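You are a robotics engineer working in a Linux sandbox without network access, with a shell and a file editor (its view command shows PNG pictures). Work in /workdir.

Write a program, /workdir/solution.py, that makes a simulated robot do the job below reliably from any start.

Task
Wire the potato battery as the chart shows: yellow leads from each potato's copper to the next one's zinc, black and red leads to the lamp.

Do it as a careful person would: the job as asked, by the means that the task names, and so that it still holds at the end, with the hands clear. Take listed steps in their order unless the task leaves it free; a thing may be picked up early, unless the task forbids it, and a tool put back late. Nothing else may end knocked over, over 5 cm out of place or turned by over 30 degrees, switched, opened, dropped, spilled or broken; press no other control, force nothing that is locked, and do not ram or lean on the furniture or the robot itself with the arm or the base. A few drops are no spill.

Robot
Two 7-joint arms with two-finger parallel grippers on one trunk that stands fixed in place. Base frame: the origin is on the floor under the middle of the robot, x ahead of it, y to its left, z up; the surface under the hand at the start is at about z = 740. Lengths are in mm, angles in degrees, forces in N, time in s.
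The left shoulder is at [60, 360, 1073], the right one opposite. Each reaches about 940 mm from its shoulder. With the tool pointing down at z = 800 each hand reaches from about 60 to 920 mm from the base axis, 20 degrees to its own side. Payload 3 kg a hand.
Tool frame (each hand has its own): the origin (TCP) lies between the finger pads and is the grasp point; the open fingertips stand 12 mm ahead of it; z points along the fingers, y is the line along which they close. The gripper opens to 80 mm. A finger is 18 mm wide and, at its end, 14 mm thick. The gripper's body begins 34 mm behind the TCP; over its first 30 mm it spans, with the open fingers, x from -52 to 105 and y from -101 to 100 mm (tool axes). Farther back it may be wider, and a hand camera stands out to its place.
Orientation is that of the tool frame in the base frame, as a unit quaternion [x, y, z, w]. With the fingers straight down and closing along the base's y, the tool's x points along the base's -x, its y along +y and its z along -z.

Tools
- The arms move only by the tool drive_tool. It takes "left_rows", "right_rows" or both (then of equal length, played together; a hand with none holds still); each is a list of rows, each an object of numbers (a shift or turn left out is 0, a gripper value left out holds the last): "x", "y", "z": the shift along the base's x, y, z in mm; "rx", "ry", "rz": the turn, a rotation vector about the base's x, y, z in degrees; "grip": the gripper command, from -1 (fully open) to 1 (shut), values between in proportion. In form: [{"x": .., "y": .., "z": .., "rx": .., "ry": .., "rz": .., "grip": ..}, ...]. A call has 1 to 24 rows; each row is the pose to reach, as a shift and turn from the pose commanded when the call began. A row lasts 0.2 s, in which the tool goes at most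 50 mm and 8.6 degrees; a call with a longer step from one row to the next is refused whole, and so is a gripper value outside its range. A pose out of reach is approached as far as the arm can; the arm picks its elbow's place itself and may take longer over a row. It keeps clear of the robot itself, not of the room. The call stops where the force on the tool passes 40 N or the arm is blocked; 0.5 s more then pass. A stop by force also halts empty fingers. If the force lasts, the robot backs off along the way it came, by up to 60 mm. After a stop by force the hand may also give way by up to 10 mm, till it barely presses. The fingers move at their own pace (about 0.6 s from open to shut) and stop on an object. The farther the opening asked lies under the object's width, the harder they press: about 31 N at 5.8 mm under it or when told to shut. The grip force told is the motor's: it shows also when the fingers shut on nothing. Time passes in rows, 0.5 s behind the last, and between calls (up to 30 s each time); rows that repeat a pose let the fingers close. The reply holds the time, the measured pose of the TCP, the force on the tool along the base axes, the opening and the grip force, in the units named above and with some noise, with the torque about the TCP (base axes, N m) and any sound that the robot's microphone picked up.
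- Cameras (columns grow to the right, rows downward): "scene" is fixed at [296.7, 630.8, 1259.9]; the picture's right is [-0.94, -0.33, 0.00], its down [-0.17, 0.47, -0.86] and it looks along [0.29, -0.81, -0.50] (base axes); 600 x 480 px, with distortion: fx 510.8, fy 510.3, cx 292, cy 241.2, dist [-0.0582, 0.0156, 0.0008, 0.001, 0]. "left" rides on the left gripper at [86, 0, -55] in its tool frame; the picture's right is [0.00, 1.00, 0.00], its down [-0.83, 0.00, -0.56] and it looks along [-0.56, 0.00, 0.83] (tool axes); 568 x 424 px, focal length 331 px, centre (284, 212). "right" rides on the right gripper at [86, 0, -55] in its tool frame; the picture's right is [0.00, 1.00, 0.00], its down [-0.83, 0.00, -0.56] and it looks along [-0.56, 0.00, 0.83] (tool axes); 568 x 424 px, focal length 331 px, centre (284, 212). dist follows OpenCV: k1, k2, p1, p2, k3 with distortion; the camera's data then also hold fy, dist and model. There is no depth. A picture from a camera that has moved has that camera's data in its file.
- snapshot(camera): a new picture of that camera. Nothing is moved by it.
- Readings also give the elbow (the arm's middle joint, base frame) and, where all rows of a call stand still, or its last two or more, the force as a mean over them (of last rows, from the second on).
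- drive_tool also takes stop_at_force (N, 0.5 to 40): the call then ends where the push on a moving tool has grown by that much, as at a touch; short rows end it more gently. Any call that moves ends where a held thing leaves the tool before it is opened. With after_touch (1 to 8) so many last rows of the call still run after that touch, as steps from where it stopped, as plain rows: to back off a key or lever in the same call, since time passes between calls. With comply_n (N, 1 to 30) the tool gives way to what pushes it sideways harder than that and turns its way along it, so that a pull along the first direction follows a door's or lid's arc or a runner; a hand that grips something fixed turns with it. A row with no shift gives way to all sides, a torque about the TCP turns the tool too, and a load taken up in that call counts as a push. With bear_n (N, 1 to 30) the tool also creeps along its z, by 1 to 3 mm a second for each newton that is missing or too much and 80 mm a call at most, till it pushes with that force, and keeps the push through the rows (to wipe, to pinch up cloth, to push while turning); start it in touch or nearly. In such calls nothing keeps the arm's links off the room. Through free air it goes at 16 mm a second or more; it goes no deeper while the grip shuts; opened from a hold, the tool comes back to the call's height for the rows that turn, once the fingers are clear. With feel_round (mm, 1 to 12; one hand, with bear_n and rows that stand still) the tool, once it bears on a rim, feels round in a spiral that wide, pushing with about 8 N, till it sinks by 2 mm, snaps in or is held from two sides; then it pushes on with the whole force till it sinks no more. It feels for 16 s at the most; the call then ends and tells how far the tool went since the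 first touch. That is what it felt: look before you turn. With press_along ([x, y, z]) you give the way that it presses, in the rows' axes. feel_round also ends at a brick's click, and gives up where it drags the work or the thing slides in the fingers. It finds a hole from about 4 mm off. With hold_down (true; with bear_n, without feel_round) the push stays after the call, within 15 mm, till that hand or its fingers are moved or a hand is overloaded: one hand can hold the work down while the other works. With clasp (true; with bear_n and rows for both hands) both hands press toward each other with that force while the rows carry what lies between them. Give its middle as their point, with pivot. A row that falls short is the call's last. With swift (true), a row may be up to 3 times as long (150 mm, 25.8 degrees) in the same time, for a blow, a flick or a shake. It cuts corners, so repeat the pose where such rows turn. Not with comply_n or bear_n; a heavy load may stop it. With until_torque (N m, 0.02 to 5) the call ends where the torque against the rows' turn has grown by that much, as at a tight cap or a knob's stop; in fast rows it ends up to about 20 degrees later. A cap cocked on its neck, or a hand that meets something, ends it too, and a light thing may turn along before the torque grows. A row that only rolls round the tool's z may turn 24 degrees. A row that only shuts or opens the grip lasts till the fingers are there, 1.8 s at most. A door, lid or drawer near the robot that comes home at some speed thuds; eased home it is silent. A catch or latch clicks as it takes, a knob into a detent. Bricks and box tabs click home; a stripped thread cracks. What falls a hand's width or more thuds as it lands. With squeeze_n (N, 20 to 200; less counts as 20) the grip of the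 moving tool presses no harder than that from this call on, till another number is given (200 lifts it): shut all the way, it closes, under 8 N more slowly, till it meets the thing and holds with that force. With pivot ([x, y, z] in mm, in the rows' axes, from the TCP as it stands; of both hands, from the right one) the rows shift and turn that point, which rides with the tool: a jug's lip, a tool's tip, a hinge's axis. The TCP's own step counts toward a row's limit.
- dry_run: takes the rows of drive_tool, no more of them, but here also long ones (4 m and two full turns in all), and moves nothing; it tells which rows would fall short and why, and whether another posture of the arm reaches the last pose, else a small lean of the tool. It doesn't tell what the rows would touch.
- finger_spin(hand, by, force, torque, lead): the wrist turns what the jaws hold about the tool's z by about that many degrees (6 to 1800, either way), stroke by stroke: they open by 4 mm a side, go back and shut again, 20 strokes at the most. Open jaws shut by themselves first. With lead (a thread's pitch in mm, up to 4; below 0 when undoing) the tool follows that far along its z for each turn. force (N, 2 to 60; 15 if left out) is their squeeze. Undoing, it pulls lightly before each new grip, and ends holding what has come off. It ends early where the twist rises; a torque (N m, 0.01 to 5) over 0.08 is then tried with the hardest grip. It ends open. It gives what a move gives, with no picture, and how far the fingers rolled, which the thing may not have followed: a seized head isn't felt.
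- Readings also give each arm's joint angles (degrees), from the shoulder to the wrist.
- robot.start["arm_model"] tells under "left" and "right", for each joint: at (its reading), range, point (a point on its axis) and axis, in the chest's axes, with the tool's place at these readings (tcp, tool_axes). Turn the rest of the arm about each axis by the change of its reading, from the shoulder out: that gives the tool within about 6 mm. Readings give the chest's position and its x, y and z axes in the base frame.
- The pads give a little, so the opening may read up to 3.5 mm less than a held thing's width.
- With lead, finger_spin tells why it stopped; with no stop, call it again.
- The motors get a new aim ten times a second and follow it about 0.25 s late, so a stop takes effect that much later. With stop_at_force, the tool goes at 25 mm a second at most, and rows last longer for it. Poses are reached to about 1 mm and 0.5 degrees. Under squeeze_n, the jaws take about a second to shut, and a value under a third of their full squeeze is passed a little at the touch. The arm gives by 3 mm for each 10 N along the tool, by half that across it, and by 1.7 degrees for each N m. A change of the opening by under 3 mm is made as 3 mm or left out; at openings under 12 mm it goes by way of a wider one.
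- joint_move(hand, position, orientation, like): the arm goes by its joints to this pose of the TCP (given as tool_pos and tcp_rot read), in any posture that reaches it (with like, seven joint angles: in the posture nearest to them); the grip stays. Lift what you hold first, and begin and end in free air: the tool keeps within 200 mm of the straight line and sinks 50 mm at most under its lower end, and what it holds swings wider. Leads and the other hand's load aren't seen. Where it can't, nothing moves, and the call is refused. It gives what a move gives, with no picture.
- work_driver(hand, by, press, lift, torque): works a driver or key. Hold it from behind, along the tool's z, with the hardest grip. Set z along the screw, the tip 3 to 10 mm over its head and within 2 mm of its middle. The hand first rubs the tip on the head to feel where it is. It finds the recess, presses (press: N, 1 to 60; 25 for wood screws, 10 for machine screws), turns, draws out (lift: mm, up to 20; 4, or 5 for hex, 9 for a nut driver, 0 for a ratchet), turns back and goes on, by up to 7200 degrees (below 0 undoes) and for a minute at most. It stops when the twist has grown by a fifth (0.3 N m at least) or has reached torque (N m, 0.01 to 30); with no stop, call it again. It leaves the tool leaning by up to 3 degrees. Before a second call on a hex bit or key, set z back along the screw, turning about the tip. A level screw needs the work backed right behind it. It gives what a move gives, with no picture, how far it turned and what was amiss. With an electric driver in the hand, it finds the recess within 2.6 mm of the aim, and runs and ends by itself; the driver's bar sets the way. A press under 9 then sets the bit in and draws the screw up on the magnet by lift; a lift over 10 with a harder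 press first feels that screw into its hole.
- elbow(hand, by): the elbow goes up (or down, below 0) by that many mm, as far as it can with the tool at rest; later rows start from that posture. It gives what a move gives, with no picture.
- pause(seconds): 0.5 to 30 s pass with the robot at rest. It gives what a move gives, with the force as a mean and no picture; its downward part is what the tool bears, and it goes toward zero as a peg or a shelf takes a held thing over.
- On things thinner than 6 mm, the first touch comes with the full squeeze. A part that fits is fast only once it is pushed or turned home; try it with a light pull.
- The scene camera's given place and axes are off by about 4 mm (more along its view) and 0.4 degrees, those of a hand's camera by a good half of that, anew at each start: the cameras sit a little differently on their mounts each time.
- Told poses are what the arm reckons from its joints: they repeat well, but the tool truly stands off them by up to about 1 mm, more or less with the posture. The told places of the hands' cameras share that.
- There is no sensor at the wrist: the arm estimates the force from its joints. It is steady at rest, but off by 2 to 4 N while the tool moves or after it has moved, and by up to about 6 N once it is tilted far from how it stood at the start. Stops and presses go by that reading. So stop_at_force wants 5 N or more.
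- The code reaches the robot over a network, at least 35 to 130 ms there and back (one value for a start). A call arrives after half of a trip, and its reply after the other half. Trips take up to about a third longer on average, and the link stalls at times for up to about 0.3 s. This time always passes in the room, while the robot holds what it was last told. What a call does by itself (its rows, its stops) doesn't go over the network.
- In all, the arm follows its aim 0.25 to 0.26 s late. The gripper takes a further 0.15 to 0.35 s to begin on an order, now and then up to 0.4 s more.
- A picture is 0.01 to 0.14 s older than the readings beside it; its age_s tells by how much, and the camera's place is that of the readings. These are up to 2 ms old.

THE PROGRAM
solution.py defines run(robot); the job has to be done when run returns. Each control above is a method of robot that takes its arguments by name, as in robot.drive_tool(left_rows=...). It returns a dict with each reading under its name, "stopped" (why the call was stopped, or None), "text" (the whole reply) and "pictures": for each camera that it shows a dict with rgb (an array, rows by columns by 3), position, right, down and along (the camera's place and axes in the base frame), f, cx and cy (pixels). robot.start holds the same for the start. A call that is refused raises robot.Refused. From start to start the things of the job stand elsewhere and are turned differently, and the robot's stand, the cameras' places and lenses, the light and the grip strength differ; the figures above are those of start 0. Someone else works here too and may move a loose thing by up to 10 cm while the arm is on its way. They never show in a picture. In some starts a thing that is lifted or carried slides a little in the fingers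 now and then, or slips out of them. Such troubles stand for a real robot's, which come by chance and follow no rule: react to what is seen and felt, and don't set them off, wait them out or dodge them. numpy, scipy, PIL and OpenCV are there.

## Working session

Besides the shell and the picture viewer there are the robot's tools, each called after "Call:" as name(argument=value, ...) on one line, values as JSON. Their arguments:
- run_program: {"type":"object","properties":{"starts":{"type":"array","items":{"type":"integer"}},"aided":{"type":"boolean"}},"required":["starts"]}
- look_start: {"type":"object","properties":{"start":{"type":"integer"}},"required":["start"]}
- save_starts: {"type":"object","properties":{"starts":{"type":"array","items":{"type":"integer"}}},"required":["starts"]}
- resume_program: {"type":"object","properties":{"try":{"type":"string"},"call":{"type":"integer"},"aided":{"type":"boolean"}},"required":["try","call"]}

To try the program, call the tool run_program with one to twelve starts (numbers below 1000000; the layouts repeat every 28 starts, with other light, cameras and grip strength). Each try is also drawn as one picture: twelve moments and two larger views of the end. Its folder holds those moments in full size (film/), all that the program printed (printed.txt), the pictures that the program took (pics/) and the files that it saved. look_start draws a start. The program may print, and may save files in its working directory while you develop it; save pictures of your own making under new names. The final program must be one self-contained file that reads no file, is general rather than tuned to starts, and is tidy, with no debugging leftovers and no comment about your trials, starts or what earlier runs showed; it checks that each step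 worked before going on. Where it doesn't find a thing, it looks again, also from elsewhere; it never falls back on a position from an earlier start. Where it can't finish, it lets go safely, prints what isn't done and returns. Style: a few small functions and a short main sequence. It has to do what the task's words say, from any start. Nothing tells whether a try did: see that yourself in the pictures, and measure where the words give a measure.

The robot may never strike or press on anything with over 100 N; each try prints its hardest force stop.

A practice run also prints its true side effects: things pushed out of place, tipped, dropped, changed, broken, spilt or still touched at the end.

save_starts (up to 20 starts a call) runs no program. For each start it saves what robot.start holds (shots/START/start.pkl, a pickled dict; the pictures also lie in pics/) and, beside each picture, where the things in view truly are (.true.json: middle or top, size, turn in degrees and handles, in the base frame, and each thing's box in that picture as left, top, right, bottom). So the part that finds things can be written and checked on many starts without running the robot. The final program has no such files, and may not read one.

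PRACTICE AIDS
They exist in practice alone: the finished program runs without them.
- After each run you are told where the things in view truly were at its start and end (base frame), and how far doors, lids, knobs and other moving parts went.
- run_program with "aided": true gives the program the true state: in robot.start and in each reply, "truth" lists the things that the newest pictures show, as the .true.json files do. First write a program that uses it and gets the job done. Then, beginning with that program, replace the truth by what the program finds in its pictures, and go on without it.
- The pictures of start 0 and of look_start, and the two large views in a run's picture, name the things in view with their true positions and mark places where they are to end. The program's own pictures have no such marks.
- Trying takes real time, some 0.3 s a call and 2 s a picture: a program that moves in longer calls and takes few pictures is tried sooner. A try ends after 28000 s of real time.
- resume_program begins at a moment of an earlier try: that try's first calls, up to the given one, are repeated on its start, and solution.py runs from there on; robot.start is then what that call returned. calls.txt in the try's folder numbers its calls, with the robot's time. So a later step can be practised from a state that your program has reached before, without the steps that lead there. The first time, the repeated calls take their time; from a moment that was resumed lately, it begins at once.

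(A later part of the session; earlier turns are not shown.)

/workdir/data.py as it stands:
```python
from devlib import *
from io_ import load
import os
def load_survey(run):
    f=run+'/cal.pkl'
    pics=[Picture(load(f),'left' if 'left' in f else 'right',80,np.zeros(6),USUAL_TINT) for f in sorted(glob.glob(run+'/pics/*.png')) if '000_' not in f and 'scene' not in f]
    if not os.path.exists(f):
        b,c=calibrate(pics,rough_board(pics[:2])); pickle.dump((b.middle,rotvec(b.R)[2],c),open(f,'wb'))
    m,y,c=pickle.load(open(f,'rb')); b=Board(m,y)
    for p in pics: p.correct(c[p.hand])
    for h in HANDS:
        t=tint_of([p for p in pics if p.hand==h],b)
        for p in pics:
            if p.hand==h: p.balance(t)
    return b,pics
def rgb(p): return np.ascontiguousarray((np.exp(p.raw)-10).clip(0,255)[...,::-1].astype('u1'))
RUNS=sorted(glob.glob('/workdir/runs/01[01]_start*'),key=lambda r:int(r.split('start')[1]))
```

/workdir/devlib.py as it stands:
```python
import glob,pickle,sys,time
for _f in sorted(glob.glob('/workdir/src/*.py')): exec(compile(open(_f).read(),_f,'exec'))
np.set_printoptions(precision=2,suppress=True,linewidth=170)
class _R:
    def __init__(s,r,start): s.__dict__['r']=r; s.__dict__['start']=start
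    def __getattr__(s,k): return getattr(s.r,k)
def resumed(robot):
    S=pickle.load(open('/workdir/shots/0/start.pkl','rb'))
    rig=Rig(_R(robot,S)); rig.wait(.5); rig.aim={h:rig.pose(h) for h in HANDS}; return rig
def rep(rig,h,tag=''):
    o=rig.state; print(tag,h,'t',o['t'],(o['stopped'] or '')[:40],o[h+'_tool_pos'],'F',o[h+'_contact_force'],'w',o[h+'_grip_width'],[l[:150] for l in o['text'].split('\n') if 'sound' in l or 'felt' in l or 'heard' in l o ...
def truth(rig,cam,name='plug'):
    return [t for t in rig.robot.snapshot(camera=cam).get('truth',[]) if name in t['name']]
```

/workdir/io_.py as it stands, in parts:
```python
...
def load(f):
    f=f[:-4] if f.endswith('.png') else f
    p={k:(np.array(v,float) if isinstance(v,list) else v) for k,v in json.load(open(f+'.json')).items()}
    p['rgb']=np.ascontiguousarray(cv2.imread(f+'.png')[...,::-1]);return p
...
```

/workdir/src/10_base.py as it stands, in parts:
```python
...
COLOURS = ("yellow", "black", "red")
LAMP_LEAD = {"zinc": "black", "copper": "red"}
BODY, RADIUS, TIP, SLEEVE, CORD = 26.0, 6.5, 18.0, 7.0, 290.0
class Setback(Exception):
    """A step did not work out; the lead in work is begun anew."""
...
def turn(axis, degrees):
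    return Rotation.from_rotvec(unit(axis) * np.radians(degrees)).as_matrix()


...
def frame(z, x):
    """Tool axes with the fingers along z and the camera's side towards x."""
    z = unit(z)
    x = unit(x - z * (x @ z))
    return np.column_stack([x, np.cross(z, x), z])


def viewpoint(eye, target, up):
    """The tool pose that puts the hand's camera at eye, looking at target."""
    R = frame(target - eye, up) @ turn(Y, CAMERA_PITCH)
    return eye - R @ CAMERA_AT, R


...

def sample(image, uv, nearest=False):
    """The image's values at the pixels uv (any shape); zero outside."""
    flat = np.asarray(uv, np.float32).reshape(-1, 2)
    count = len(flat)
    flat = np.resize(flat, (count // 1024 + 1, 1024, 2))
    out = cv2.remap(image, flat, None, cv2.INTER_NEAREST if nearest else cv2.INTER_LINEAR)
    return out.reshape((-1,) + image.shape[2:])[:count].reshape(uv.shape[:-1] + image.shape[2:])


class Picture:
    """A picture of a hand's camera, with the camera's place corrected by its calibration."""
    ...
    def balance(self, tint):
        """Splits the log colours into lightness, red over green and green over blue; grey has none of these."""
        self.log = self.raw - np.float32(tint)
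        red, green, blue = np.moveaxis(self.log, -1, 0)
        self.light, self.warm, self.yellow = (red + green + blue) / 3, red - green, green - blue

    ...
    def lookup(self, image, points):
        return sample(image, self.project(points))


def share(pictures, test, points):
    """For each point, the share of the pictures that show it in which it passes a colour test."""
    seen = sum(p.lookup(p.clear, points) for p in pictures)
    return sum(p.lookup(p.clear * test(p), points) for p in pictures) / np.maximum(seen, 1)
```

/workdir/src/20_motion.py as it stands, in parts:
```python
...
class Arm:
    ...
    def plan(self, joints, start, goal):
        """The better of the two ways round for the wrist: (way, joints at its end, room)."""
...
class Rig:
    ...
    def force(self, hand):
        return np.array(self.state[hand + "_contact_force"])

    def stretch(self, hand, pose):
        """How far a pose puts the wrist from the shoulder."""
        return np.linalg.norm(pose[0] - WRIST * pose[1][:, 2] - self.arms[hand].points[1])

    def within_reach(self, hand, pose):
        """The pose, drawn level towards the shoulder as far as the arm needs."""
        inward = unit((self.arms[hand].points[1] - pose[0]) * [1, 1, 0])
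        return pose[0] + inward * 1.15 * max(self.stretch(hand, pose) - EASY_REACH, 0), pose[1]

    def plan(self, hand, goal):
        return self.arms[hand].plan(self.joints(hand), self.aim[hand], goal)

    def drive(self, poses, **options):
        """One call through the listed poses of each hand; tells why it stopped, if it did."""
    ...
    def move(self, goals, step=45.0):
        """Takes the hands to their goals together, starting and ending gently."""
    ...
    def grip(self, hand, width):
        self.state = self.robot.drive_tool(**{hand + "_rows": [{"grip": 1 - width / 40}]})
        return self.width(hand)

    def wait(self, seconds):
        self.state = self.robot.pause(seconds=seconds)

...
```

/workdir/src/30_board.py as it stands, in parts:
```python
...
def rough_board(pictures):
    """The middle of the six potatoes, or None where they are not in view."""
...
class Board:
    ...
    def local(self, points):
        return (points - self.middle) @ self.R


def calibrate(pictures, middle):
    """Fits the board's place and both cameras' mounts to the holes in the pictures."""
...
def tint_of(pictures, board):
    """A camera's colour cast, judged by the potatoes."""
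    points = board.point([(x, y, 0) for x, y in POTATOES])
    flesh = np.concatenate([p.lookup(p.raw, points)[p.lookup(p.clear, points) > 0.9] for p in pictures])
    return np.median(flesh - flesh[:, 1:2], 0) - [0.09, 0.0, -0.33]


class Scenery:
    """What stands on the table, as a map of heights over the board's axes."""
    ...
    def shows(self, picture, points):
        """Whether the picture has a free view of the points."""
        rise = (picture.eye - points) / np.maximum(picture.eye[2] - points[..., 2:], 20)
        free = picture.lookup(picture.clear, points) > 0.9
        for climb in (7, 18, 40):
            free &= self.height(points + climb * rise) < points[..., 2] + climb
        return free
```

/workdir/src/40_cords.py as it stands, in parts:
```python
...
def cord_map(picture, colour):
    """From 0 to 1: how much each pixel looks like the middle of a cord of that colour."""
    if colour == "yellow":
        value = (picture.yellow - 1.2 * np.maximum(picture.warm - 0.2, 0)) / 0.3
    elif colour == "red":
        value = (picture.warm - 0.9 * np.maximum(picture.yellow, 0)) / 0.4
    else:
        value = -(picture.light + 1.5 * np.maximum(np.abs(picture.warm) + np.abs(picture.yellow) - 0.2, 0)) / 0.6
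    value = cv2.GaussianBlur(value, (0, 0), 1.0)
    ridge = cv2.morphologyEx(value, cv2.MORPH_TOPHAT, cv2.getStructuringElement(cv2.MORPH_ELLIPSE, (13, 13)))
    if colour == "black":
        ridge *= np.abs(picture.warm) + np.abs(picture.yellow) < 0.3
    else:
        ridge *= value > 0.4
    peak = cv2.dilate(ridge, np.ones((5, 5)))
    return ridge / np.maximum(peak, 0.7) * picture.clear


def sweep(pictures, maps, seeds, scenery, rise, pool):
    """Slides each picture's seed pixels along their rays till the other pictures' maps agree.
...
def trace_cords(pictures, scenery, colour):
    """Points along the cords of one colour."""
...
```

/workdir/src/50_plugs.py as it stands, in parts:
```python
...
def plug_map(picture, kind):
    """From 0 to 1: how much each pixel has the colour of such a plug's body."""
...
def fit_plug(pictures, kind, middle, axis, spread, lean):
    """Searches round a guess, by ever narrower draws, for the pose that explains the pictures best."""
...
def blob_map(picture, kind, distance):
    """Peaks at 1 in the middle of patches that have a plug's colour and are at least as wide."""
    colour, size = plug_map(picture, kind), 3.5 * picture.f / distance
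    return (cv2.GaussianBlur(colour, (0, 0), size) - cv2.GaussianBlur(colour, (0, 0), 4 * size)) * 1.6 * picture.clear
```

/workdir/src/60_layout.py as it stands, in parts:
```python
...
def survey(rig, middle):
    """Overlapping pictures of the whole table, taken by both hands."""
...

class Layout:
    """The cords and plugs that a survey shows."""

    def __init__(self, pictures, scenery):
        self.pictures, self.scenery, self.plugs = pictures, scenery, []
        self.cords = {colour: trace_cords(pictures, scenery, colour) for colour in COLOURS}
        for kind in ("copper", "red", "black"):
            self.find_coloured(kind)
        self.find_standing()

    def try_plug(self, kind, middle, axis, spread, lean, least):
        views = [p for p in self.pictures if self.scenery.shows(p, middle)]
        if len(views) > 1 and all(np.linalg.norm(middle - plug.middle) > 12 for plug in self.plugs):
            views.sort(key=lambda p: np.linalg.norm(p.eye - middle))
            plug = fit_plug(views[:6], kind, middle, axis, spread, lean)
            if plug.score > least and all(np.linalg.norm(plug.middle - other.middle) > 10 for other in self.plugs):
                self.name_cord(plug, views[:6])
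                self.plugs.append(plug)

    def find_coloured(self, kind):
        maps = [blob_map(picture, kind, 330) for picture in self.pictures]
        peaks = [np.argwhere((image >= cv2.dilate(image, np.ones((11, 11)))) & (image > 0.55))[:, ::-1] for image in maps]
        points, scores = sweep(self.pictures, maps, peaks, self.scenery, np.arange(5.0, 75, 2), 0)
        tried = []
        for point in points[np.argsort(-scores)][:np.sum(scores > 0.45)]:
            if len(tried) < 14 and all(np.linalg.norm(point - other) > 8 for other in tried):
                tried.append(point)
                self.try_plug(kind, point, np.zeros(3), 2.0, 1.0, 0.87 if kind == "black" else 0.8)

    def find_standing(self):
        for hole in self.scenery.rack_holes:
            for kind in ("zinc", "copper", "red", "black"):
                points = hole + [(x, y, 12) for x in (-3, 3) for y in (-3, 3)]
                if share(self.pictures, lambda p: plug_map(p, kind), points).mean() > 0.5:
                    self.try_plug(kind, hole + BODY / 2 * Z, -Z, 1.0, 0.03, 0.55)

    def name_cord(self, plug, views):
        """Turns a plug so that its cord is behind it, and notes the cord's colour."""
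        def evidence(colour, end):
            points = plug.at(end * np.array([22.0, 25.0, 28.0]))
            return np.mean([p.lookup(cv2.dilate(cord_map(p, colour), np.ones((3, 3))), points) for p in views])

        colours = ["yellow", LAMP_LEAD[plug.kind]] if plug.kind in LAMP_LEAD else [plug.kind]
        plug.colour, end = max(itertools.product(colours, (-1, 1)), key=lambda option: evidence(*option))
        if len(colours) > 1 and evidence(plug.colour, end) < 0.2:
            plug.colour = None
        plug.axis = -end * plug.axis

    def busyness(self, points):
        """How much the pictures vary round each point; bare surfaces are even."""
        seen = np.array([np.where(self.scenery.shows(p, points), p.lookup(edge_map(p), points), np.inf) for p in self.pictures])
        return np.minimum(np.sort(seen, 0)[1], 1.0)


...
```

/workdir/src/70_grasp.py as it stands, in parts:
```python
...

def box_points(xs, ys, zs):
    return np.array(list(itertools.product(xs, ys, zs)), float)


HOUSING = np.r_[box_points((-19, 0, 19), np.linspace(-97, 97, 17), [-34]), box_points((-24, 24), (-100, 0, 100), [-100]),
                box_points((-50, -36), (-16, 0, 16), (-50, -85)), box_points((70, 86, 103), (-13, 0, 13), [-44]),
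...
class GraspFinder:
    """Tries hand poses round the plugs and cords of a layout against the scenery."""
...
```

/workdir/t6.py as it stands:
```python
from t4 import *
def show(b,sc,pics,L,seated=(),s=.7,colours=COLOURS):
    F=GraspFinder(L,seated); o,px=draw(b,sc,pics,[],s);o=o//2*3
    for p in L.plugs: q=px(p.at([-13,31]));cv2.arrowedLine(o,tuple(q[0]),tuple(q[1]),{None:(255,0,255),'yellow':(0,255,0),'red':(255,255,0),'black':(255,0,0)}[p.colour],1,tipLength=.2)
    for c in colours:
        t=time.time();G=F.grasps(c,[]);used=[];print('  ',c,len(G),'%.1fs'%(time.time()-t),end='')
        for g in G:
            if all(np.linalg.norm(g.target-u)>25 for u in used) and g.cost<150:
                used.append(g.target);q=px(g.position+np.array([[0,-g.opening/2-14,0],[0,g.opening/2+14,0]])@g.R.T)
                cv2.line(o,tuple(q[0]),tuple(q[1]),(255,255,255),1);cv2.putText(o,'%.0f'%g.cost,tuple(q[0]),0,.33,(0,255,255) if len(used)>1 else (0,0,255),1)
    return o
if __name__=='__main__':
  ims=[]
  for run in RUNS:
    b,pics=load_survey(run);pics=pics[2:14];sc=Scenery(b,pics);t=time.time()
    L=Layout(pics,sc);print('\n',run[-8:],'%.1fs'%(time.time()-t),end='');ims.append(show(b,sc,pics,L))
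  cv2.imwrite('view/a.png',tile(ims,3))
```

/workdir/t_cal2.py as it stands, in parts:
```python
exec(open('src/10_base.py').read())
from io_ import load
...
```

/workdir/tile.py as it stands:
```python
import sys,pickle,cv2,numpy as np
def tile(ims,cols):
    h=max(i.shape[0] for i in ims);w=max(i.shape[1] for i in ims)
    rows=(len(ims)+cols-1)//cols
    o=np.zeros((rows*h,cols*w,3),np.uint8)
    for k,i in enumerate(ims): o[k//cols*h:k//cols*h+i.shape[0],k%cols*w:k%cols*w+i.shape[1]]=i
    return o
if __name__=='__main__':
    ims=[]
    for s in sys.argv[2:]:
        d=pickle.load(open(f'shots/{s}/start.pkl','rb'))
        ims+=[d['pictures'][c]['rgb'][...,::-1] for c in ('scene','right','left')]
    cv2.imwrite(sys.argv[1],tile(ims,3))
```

```bash
cd /workdir && cat runs/011_start1/solution.py; cat t4.py t2.py | head -60; cat io_.py; python3 - <<'E'
import json
print(json.dumps(json.load(open('/workdir/shots/0/pics/000_scene.true.json')))[:1500])
E
```

```text
import sys; sys.path.insert(0,'/workdir')
from dev import *
import cv2
from ortho import proj
from io_ import onz
Z=np.array([0,0,1.])
CAM=np.array([86,0,-55.])
def view(c,at,up):
    a=unit(np.asarray(at,float)-c); up=unit(up-a*np.dot(up,a)); k=np.radians(34)
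    R=frame(a*np.cos(k)+up*np.sin(k),up)
    return np.asarray(c)-R.apply(CAM),R
def both(D,T):
    n=1;M={}
    for h,(p,R) in T.items():
        p0,R0=D.st[h]; d=p-p0; r=np.degrees((R*R0.inv()).as_rotvec()); M[h]=np.r_[d,r]
        n=max(n,int(max(np.linalg.norm(d)/45,np.linalg.norm(r)/8.3))+1)
    D.o=D.r.drive_tool(**{h+'_rows':[dict(zip(('x','y','z','rx','ry','rz'),map(float,m*k/n))) for k in range(1,n+1)] for h,m in M.items()})
    for h,(p,R) in T.items():
        D.st[h]=[p,R]; pm,Rm=D.pose(h); e=np.linalg.norm(pm-p); a=np.degrees((Rm*R.inv()).magnitude())
        if e>3 or a>2 or D.o['stopped']: D.rep(h,'SHORT %.0f %.0f'%(e,a)); D.sync(h)
def board(pics):
    xs=np.arange(300,800,2.);ys=np.arange(-450,300,2.);G=np.stack(np.broadcast_arrays(xs[:,None],ys[None],789),-1);acc=0
    for p in pics:
        im=p['rgb'].astype('f4');l=np.log(im+8);m=((l[...,1]-l[...,2]>.2)&(l[...,0]-l[...,1]<.22)).astype('f4')
        u,v=proj(p,G);acc=acc+cv2.remap(m,u.astype('f4'),v.astype('f4'),1)
    K=np.full((91,161),-.5,'f4')
    for i in (-45,45):
        for j in (-98,0,98): cv2.ellipse(K,(80+j//2,45+i//2),(19,13),0,0,360,1,-1)
    s=cv2.filter2D(acc,-1,K,borderType=0);i,j=np.unravel_index(s.argmax(),s.shape);return np.array([xs[i],ys[j],740.])
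def run(robot):
    D=Dev(robot); X=np.array([1.,0,0]);Y=np.array([0,1.,0])
    both(D,{'left':view(np.array([430,100,1160.]),[540,60,740],-X),'right':view(np.array([430,-260,1160.]),[540,-220,740],-X)})
    B=board([D.snap('left'),D.snap('right')]); print('board',B)
    for dx,cols in ((-130,(0,1,2)),(0,(2,1,0))):
        for k in cols:
            T={}
            for h,y in (('left',(150,280,410)[k]),('right',(-290,-140,10)[k])):
                c=B+[dx,y,300]; T[h]=view(c,c+[55 if dx<-100 else 100,0,-300],-X)
            both(D,T); D.snap('left'); D.snap('right')
    for h,sg,o in (('left',1,'right'),('right',-1,'left')):
        both(D,{o:(np.array([450,-sg*420,1100.]),DOWN)})
        for az,r in ((120,60),(75,170),(30,30),(215,150)):
            if az==215: both(D,{h:(B+[-60,sg*40,270],frame(-Z,-X+sg*Y))})
            u=np.array([np.cos(np.radians(az)),sg*np.sin(np.radians(az)),0]); at=B+[0,sg*30,49]
            both(D,{h:view(at+u*r+Z*230,at+u*20,u)}); D.snap(h)
from data import *
from t2 import mosaic
from tile import tile
def draw(b,sc,pics,clouds,s=.7):
    o=mosaic(b,pics,s=s)//3*2
    px=lambda P:(np.c_[500-b.local(P)[:,1],260-b.local(P)[:,0]]*s).astype(int)
    G=b.point(grid(np.arange(260,-230,-1/s),np.arange(500,-420,-1/s),0));H=np.minimum(sc.height(G),sc.table+50)
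    o[cv2.morphologyEx(H,cv2.MORPH_GRADIENT,np.ones((2,2)))>2]=(255,255,255)
    for P in clouds:
        c=cv2.applyColorMap(np.uint8(np.clip((P[:,2]-sc.table)*5,0,255))[:,None],cv2.COLORMAP_JET)[:,0] if len(P) else []
        for q,k in zip(px(P),c): cv2.circle(o,tuple(q),1,k.tolist(),-1)
    return o,px
if __name__=='__main__':
  ims=[]
  for run in RUNS:
    b,pics=load_survey(run);pics=pics[2:14];t=time.time();sc=Scenery(b,pics);t1=time.time()
    C=[trace_cords(pics,sc,c) for c in ('yellow','red','black')];print(run[-8:],[len(c) for c in C],'%.1f %.1f'%(t1-t,time.time()-t1))
    o,_=draw(b,sc,pics,C); cv2.putText(o,run.split('start')[1],(10,30),0,1,(0,255,0),2); ims.append(o)
  cv2.imwrite('view/a.png',tile(ims,3))
from data import *
from tile import tile
def mosaic(b,pics,z=744,s=1.0,ys=(500,-420),xs=(260,-230)):
    G=b.point(grid(np.arange(xs[0],xs[1],-1/s),np.arange(ys[0],ys[1],-1/s),z-b.middle[2])); best=np.full(G.shape[:2],-9.);out=np.zeros(G.shape,'f4')
    for p in pics:
        uv=p.project(G); ok=(uv[...,0]>2)&(uv[...,0]<565)&(uv[...,1]>2)&((uv[...,1]<292)|((abs(uv[...,0]-284)<125)&(uv[...,1]<421)))
        d=p.eye-G; w=np.where(ok,d[...,2]/np.linalg.norm(d,axis=-1)-np.linalg.norm(d,axis=-1)/2000,-9); m=w>best; best[m]=w[m]; out[m]=np.exp(sample(p.raw,uv)[m])-10
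    return np.ascontiguousarray(out[...,::-1].clip(0,255).astype('u1'))
if __name__=='__main__':
    ims=[]
    for run in RUNS:
        b,pics=load_survey(run); o=mosaic(b,pics[2:14],s=.7); cv2.putText(o,run.split('start')[1],(10,30),0,1,(0,255,0),2); ims.append(o)
    cv2.imwrite('view/a.png',tile(ims,3))
import json,cv2,numpy as np
np.set_printoptions(precision=2,suppress=True,linewidth=170)
def load(f):
    f=f[:-4] if f.endswith('.png') else f
    p={k:(np.array(v,float) if isinstance(v,list) else v) for k,v in json.load(open(f+'.json')).items()}
    p['rgb']=np.ascontiguousarray(cv2.imread(f+'.png')[...,::-1]);return p
def ray(p,u,v):
    d=p['along']+p['right']*(u-p['cx'])/p['f']+p['down']*(v-p['cy'])/p['f'];return d/np.linalg.norm(d)
def tri(obs):
    A=np.zeros((3,3));b=np.zeros(3)
    for p,u,v in obs:
        d=ray(p,u,v);M=np.eye(3)-np.outer(d,d);A+=M;b+=M@p['position']
    return np.linalg.solve(A,b)
def onz(p,u,v,z):
    d=ray(p,u,v);return p['position']+d*(z-p['position'][2])/d[2]
{"time_s": 0.0, "things": [{"name": "black lead", "centre": [454.0, 121.0, 748.0], "corners": [[440.0, 8.0, 742.0], [456.0, 4.0, 745.0], [491.0, 234.0, 746.0], [468.0, 235.0, 743.0]], "top_z": 766.0, "box": [251, 317, 339, 430]}, {"name": "black lamp plug", "centre": [465.0, 39.0, 746.0], "size": [13.0, 13.0, 51.0], "yaw": -12.0, "tilt": 90, "foot_top_z": [739.0, 754.0], "box": [308, 320, 325, 339]}, {"name": "zinc nail plug", "centre": [514.0, 225.0, 746.0], "size": [13.0, 13.0, 51.0], "yaw": 71.0, "tilt": 90, "foot_top_z": [740.0, 753.0], "box": [223, 401, 253, 424]}, {"name": "red lead", "centre": [550.0, 76.0, 746.0], "corners": [[436.0, 83.0, 741.0], [662.0, 62.0, 741.0], [664.0, 75.0, 745.0], [437.0, 94.0, 745.0]], "top_z": 766.0, "box": [191, 314, 328, 360]}, {"name": "red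 lamp plug", "centre": [630.0, 88.0, 746.0], "size": [13.0, 13.0, 51.0], "yaw": 73.0, "tilt": 90, "foot_top_z": [737.0, 755.0]}, {"name": "copper strip plug", "centre": [473.0, 96.0, 746.0], "size": [13.0, 13.0, 51.0], "yaw": 88.0, "tilt": 90, "foot_top_z": [737.0, 756.0], "box": [295, 347, 317, 360]}, {"name": "yellow lead", "centre": [716.0, 210.0, 746.0], "corners": [[665.0, 145.0, 746.0], [672.0, 140.0, 745.0], [764.0, 230.0, 741.0], [740.0, 256.0, 752.0]], "top_z": 753.0, "box": [70, 341, 168, 384]}, {"name": "copper strip plug", "centre": [654.0, 167.0, 746.0], "size": [13.0, 13.0, 51.0], "yaw": 6.0, "tilt": 90, "foot_top_z": [740.0, 753.0], "box": [161, 343, 171, 369]}, {"name": "zinc nail plug
```

```bash
cd /workdir && df -h . | tail -1; du -sh runs shots; python3 - <<'E'
import re
s=open('src/60_layout.py').read()
old=s[s.index('class Layout:'):s.index('    def busyness')]
new='''class Layout:
    """The cords and plugs that a survey shows."""

    def __init__(self, pictures, scenery):
        self.pictures, self.scenery, self.plugs = pictures, scenery, []
        self.cords = {colour: trace_cords(pictures, scenery, colour) for colour in COLOURS}
        self.find_standing()
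        for kind in ("copper", "red", "black"):
            self.find_lying(kind)

    def views(self, point):
        return sorted((p for p in self.pictures if self.scenery.shows(p, point)), key=lambda p: np.linalg.norm(p.eye - point))[:6]

    def is_new(self, point):
        return len(self.views(point)) > 1 and all(np.linalg.norm(point - plug.middle) > 11 for plug in self.plugs)

    def find_standing(self):
        """Plugs that stand in a rack."""
        for hole, kind in itertools.product(self.scenery.rack_holes, ("copper", "red", "black", "zinc")):
            middle = hole + BODY / 2 * Z
            if share(self.pictures, lambda p: plug_map(p, kind), middle + box_points((-3, 3), (-3, 3), [0])).mean() > 0.5 and self.is_new(middle):
                plug = fit_plug(self.views(middle), kind, middle, -Z, 1.0, 0.03)
                if plug.score > 0.6 and plug.axis[2] < -0.95 and np.linalg.norm(plug.middle - middle) < 5:
                    self.plugs.append(self.with_cord(plug, [-1]))

    def find_lying(self, kind):
        maps = [blob_map(picture, kind, 330) for picture in self.pictures]
        peaks = [np.argwhere((image >= cv2.dilate(image, np.ones((11, 11)))) & (image > 0.55))[:, ::-1] for image in maps]
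        points, scores = sweep(self.pictures, maps, peaks, self.scenery, np.arange(5.0, 75, 2), 0)
        tried = []
        for point in points[np.argsort(-scores)][:np.sum(scores > 0.45)]:
            if len(tried) < 16 and all(np.linalg.norm(point - other) > 8 for other in tried) and self.is_new(point):
                tried.append(point)
                plug = fit_plug(self.views(point), kind, point, np.zeros(3), 2.0, 1.0)
                if plug.score > (0.87 if kind == "black" else 0.8) and abs(plug.axis[2]) < 0.8 and self.is_new(plug.middle):
                    self.plugs.append(self.with_cord(plug, (-1, 1)))

    def with_cord(self, plug, ends):
        """The plug, turned so that its cord is behind it, with the cord's colour noted."""
        def evidence(colour, end):
            stub = np.mean([p.lookup(cv2.dilate(cord_map(p, colour), np.ones((3, 3))), plug.at(end * np.array([22.0, 25.0, 28.0])))
                            for p in self.views(plug.middle)])
            beyond = np.sum(np.linalg.norm(self.cords[colour] - plug.at(end * 45.0), axis=1) < 14)
            return stub * (0.4 + 0.6 * min(beyond / 4, 1))

        colours = ["yellow", LAMP_LEAD[plug.kind]] if plug.kind in LAMP_LEAD else [plug.kind]
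        plug.colour, end = max(itertools.product(colours, ends), key=lambda option: evidence(*option))
        if len(colours) > 1 and evidence(plug.colour, end) < 0.1:
            plug.colour = None
        plug.axis = -end * plug.axis
        return plug

'''
open('src/60_layout.py','w').write(s.replace(old,new))
s=open('src/70_grasp.py').read()
bp='''def box_points(xs, ys, zs):
    return np.array(list(itertools.product(xs, ys, zs)), float)


'''
open('src/70_grasp.py','w').write(s.replace(bp,''))
s=open('src/10_base.py').read()
open('src/10_base.py','w').write(s.replace('def sample(',bp+'def sample('))
E
python3 t6.py
```

```text
/dev/vda        252G  1.8G   80G   3% /
241M	runs
99M	shots

 0_start0 4.5s   yellow 400 2.1s   black 192 0.9s   red 58 0.5s
 1_start1 4.5s   yellow 400 2.1s   black 78 0.4s   red 295 1.3s
 1_start4 4.8s   yellow 400 2.8s   black 400 2.0s   red 400 2.0s
 0_start5 4.0s   yellow 234 1.3s   black 24 0.2s   red 206 1.0s
 1_start6 4.3s   yellow 383 1.5s   black 400 1.4s   red 32 0.2s
 1_start7 4.6s   yellow 400 2.1s   black 291 1.3s   red 280 1.1s
 1_start9 4.5s   yellow 400 2.7s   black 290 1.5s   red 327 1.7s
 _start12 4.7s   yellow 400 2.4s   black 350 1.7s   red 400 2.0s
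 _start14 4.2s   yellow 400 2.2s   black 398 1.7s   red 274 1.1s
 _start18 4.1s   yellow 400 2.2s   black 400 1.7s   red 39 0.3s
 _start20 4.2s   yellow 400 2.2s   black 126 0.7s   red 331 1.4s
 _start26 4.3s   yellow 400 2.3s   black 400 1.8s   red 368 1.6s
```

View /workdir/view/a.png

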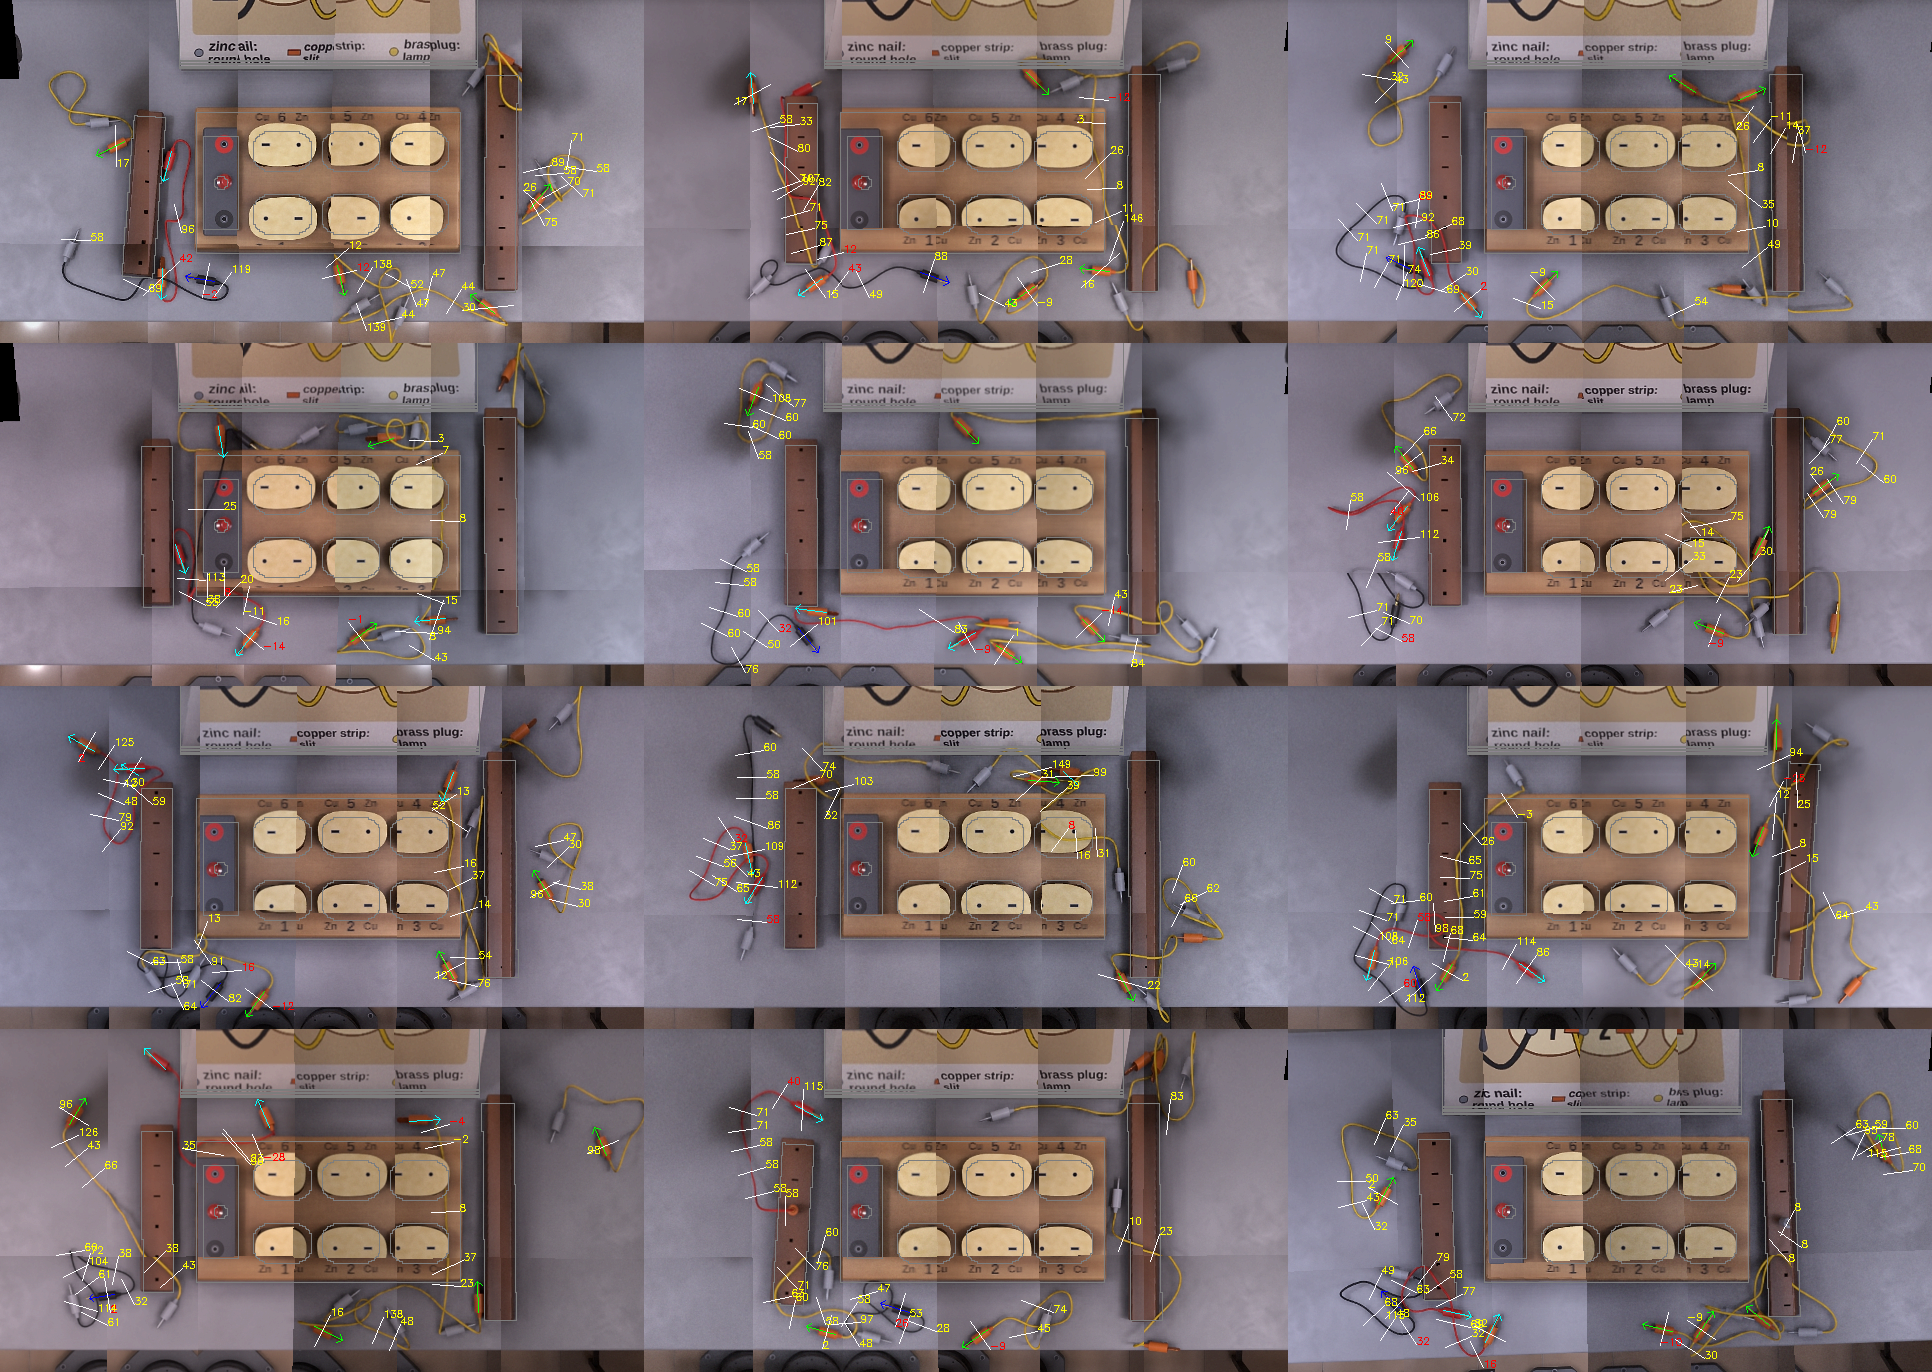

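```bash
cd /workdir && sed -i 's/value = (picture.warm - 0.9 \* np.maximum(picture.yellow, 0)) \/ 0.4/value = (picture.warm - 1.6 * np.maximum(picture.yellow, 0)) \/ 0.4/' src/40_cords.py && cat > src/75_take.py <<'E'


# ---------------------------------------------------------------- getting ready

def rest(hand):
    return np.array([450.0, 420 * SIDE[hand], 1100]), frame(-Z, -X)


def find_board(rig):
    """The middle of the potatoes, looked for from one place after another."""
    for shift in ([0, 0, 0], [100, 0, 30], [0, 150, 30], [0, -150, 30], [-80, 0, 30]):
        eyes = {"left": np.array([430.0, 100, 1160]) + shift, "right": np.array([430.0, -260, 1160]) + shift}
        rig.move({hand: viewpoint(eye, eye + [110, -40 * SIDE[hand], -420], -X) for hand, eye in eyes.items()})
        middle = rough_board([rig.look(hand) for hand in HANDS])
        if middle is not None:
            return middle
    raise Setback("the board was not seen")


def circle_board(rig, hand, middle):
    """Pictures of the potatoes from several sides, for the camera's calibration."""
    side, pictures = SIDE[hand], []
    rig.move({OTHER[hand]: rest(OTHER[hand])})
    for bearing, radius in ((120, 60), (75, 170), (30, 30), (140, 40), (215, 150)):
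        outward, target = turn(Z, side * bearing) @ X, middle + 30 * side * Y
        rig.move({hand: rig.within_reach(hand, viewpoint(target + radius * outward + 230 * Z, target + 20 * outward, outward))})
        pictures.append(rig.look(hand))
    return pictures


def get_ready(rig):
    """Calibrates the cameras and maps what stands on the table."""
    middle = find_board(rig)
    overview = survey(rig, middle)
    pictures = overview + [picture for hand in HANDS for picture in circle_board(rig, hand, middle)]
    board, rig.correction = calibrate(pictures, middle)
    rig.tint = {hand: tint_of([p for p in pictures if p.hand == hand], board) for hand in HANDS}
    for picture in pictures:
        picture.balance(rig.tint[picture.hand])
    return Scenery(board, overview)


# ---------------------------------------------------------------- taking a lead up

def way_to(rig, scenery, hand, position, R):
    """The stations on the way from rest to a pose over the table: the hand turns well clear of chart and wall."""
    above = np.r_[position[:2], scenery.table + 320]
    clear = above - X * max(scenery.board.local(above)[0] - 70, 0)
    return [rig.within_reach(hand, (clear, R)), rig.within_reach(hand, (above, R)), (position + 70 * Z, R), (position, R)]


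def can_go(rig, hand, stations):
    joints, pose = rig.joints(hand), rig.aim[hand]
    for goal in stations:
        _, joints, room = rig.arms[hand].plan(joints, pose, goal)
        pose = goal
        if room < 4:
            return False
    return True


def choose_grasp(rig, scenery, grasps, preferred):
    """The best grasp that one of the arms can make."""
    options = [(grasp.cost + 20 * (hand != preferred) + max(stretch - 740, 0), grasp, hand)
               for grasp in grasps for hand in HANDS if (stretch := rig.stretch(hand, (grasp.position, grasp.R))) < 790]
    for _, grasp, hand in sorted(options, key=lambda option: option[0])[:80]:
        if can_go(rig, hand, way_to(rig, scenery, hand, grasp.position, grasp.R)):
            return grasp, hand
    raise Setback("no way was found to take hold of a lead")


def creep(rig, hand, goal, step, limit):
    """Goes straight to a point in short steps; tells whether it got there without meeting a force."""
    position, R = rig.aim[hand]
    count = int(np.linalg.norm(goal - position) / step) + 1
    for part in np.array_split(np.linspace(position, goal, count + 1)[1:], (count - 1) // 24 + 1):
        if rig.drive({hand: [(point, R) for point in part]}, stop_at_force=limit):
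            return False
    return True


def still_there(picture, grasp, colour):
    """Whether a close picture shows the plug or the cord where the survey had it."""
    if grasp.plug:
        return picture.lookup(plug_map(picture, grasp.plug.kind), grasp.plug.at(np.array([-8.0, 0, 8]))).mean() > 0.3
    return picture.lookup(cv2.dilate(cord_map(picture, colour), np.ones((11, 11))), grasp.target) > 0.3


def take(rig, scenery, hand, grasp, colour):
    """Closes a hand on a lead and lifts it till it hangs free."""
    rig.grip(hand, grasp.opening)
    for station in way_to(rig, scenery, hand, grasp.position, grasp.R)[:-1]:
        rig.move({hand: station})
    if not still_there(rig.look(hand), grasp, colour):
        raise Setback("the lead is no longer where it was seen")
    if creep(rig, hand, grasp.position + 8 * Z, 20, 8):
        creep(rig, hand, grasp.position - (0 if grasp.plug else 1) * Z, 1.0, 6)
    rep(rig, hand, 'down %s' % (rig.pose(hand)[0] - grasp.position))
    if rig.pose(hand)[0][2] > grasp.position[2] + 4:
        raise Setback("the hand met something above the lead")
    width = rig.grip(hand, 0)
    rep(rig, hand, 'shut')
    if grasp.plug and not 8 < width < 16:
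        raise Setback("the fingers missed the plug")
    lift(rig, scenery, hand)


def lift(rig, scenery, hand):
    position, R = rig.aim[hand]
    x, y, _ = scenery.board.local(position)
    top = scenery.board.point([np.clip(x, -120, 110), y, 400 - POTATO_TOP])
    for goal in (position + 60 * Z, rig.within_reach(hand, (top, R))[0]):
        if not creep(rig, hand, goal, 20, 7):
            rep(rig, hand, 'lift')
            raise Setback("the lead got caught or slipped as it was lifted")
        rig.look(hand)
E
cat >> devlib.py <<'E'
def record(rig):
    """logs each picture's meta data (and truth) in order"""
    log=[]; rig.tag=''
    def look(hand):
        o=rig.robot.snapshot(camera=hand); d=o['pictures'][hand]
        log.append(dict(hand=hand,width=rig.width(hand),corr=rig.correction[hand],tint=rig.tint[hand],truth=o.get('truth'),tag=rig.tag,t=rig.state['t'],poses={h:rig.pose(h) for h in HANDS}))
        rig.truth=o.get('truth'); pickle.dump(log,open('looks.pkl','wb'))
        return Picture(d,hand,rig.width(hand),rig.correction[hand],rig.tint[hand])
    rig.look=look
def save_state(rig,scenery): pickle.dump((rig.correction,rig.tint,scenery),open('state.pkl','wb'))
E
sed -i 's/^def save_state.*/def save_state(rig,sc): pickle.dump((rig.correction,rig.tint,sc.board.middle,sc.board.R,{k:v for k,v in sc.__dict__.items() if k!="board"}),open("state.pkl","wb"))\ndef load_state(run,rig=None):\n    c,t,m,R,d=pickle.load(open(run+"\/state.pkl","rb")); sc=Scenery.__new__(Scenery); sc.__dict__.update(d); sc.board=Board(m); sc.board.R=R\n    if rig: rig.correction,rig.tint=c,t\n    return sc/' devlib.py
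cat > solution.py <<'E'
import sys; sys.path.insert(0,'/workdir')
from devlib import *
def hanging(rig):
    T=[t for t in rig.truth if 'plug' in t['name'] and t['centre'][2]>880]
    return sorted(T,key=lambda t:t['centre'][2])
def air(rig,sc,H,n):
    S=OTHER[H]; s=SIDE[S]; C=np.array([np.clip(sc.board.middle[0]+40,500,600),-40,990]); R=frame(-s*Y,-Z)
    Rh=rig.aim[H][1]; Rh=frame(-Z,Rh[:,0]); p=rig.aim[H][0]
    rig.move({H:rig.within_reach(H,(np.r_[p[:2],1250],Rh))},30); rig.move({H:(C+330*Z,Rh)},30)
    rig.move({S:(C+s*220*Y,R)})
    for dx in (0,-70,70):
        rig.move({S:(C+s*220*Y+dx*X+30*Z,R)}); rig.tag='far%d'%n; rig.look(S)
    T=hanging(rig); print('hang',[(t['name'],np.array(t['centre'])-C,t['tilt']) for t in T],rig.width(H))
    if not T: return
    rig.shift(H,C-T[0]['centre'],20); rig.move({S:(C+s*70*Y,R)})
    for k in range(3):
        rig.tag='swing%d'%n; rig.look(S); print(' sw',rig.state['t'],[np.array(t['centre'])-C for t in hanging(rig)[:1]]); rig.wait(.5)
    for k in range(2):
        for dx in (-45,0,45):
            rig.move({S:(C+s*70*Y+dx*X,R)}); rig.tag='near%d_%d'%(n,k); rig.look(S)
        print(' near',[(np.array(t['centre'])-C,t['yaw'],t['tilt']) for t in hanging(rig)[:1]])
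        if k: break
        p,Rh=rig.aim[H]; M=max((turn(Z,a) for a in (60,-60)),key=lambda M:rig.plan(H,(C+M@(p-C),M@Rh))[2]); rig.move({H:(C+M@(p-C),M@Rh)})
    rig.move({S:(C+s*220*Y,R)}); rig.move({S:rest(S)})
def run(robot):
    rig=Rig(robot); record(rig); rig.tag='ready'; sc=get_ready(rig); save_state(rig,sc); print('board',sc.board.middle,rig.state['t']); fails=[]
    for n,colour in enumerate(('yellow','black','yellow')):
        rig.move({h:rest(h) for h in HANDS}); rig.tag='survey%d'%n; L=Layout(survey(rig,sc.board.middle),sc); rig.move({h:rest(h) for h in HANDS})
        G=GraspFinder(L,[]).grasps(colour,fails)
        if n==2: G=[g for g in G if g.plug is None]
        H=None
        try:
            g,H=choose_grasp(rig,sc,G,'right'); fails.append(g.target); print('grasp',H,g.plug and g.plug.kind,g.target,round(g.cost),g.R[:,2],rig.state['t']); rig.tag='take%d'%n
            take(rig,sc,H,g,colour); air(rig,sc,H,n)
            p=sc.board.point([-100,400*SIDE[H],0]); Rh=rig.aim[H][1]
            rig.move({H:(np.r_[p[:2],1200],Rh)},30); rig.move({H:(np.r_[p[:2],1060],Rh)},30); rig.move({H:rig.within_reach(H,(np.r_[p[0]+150,p[1],775],Rh))},15)
        except Setback as e: print('SETBACK',e)
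        if H: rig.grip(H,30); p,R=rig.aim[H]; rig.move({H:rig.within_reach(H,(np.r_[p[:2],1100],R))}); rig.grip(H,80)
E
cat >> data.py <<'E'
def load_run(run,tag=None):
    """pictures of a recorded run, each with .meta"""
    log=pickle.load(open(run+'/looks.pkl','rb')); files=sorted([f for f in glob.glob(run+'/pics/*.png') if not os.path.basename(f).startswith('000_')],key=lambda f:int(os.path.basename(f).split('_')[0]))[-len(log):]
    out=[]
    for f,m in zip(files,log):
        if tag is None or (tag(m['tag']) if callable(tag) else m['tag']==tag):
            p=Picture(load(f),m['hand'],m['width'],m['corr'],m['tint']); p.meta=m; p.file=f; out.append(p)
    return out
E
```

```text
(no output)
```

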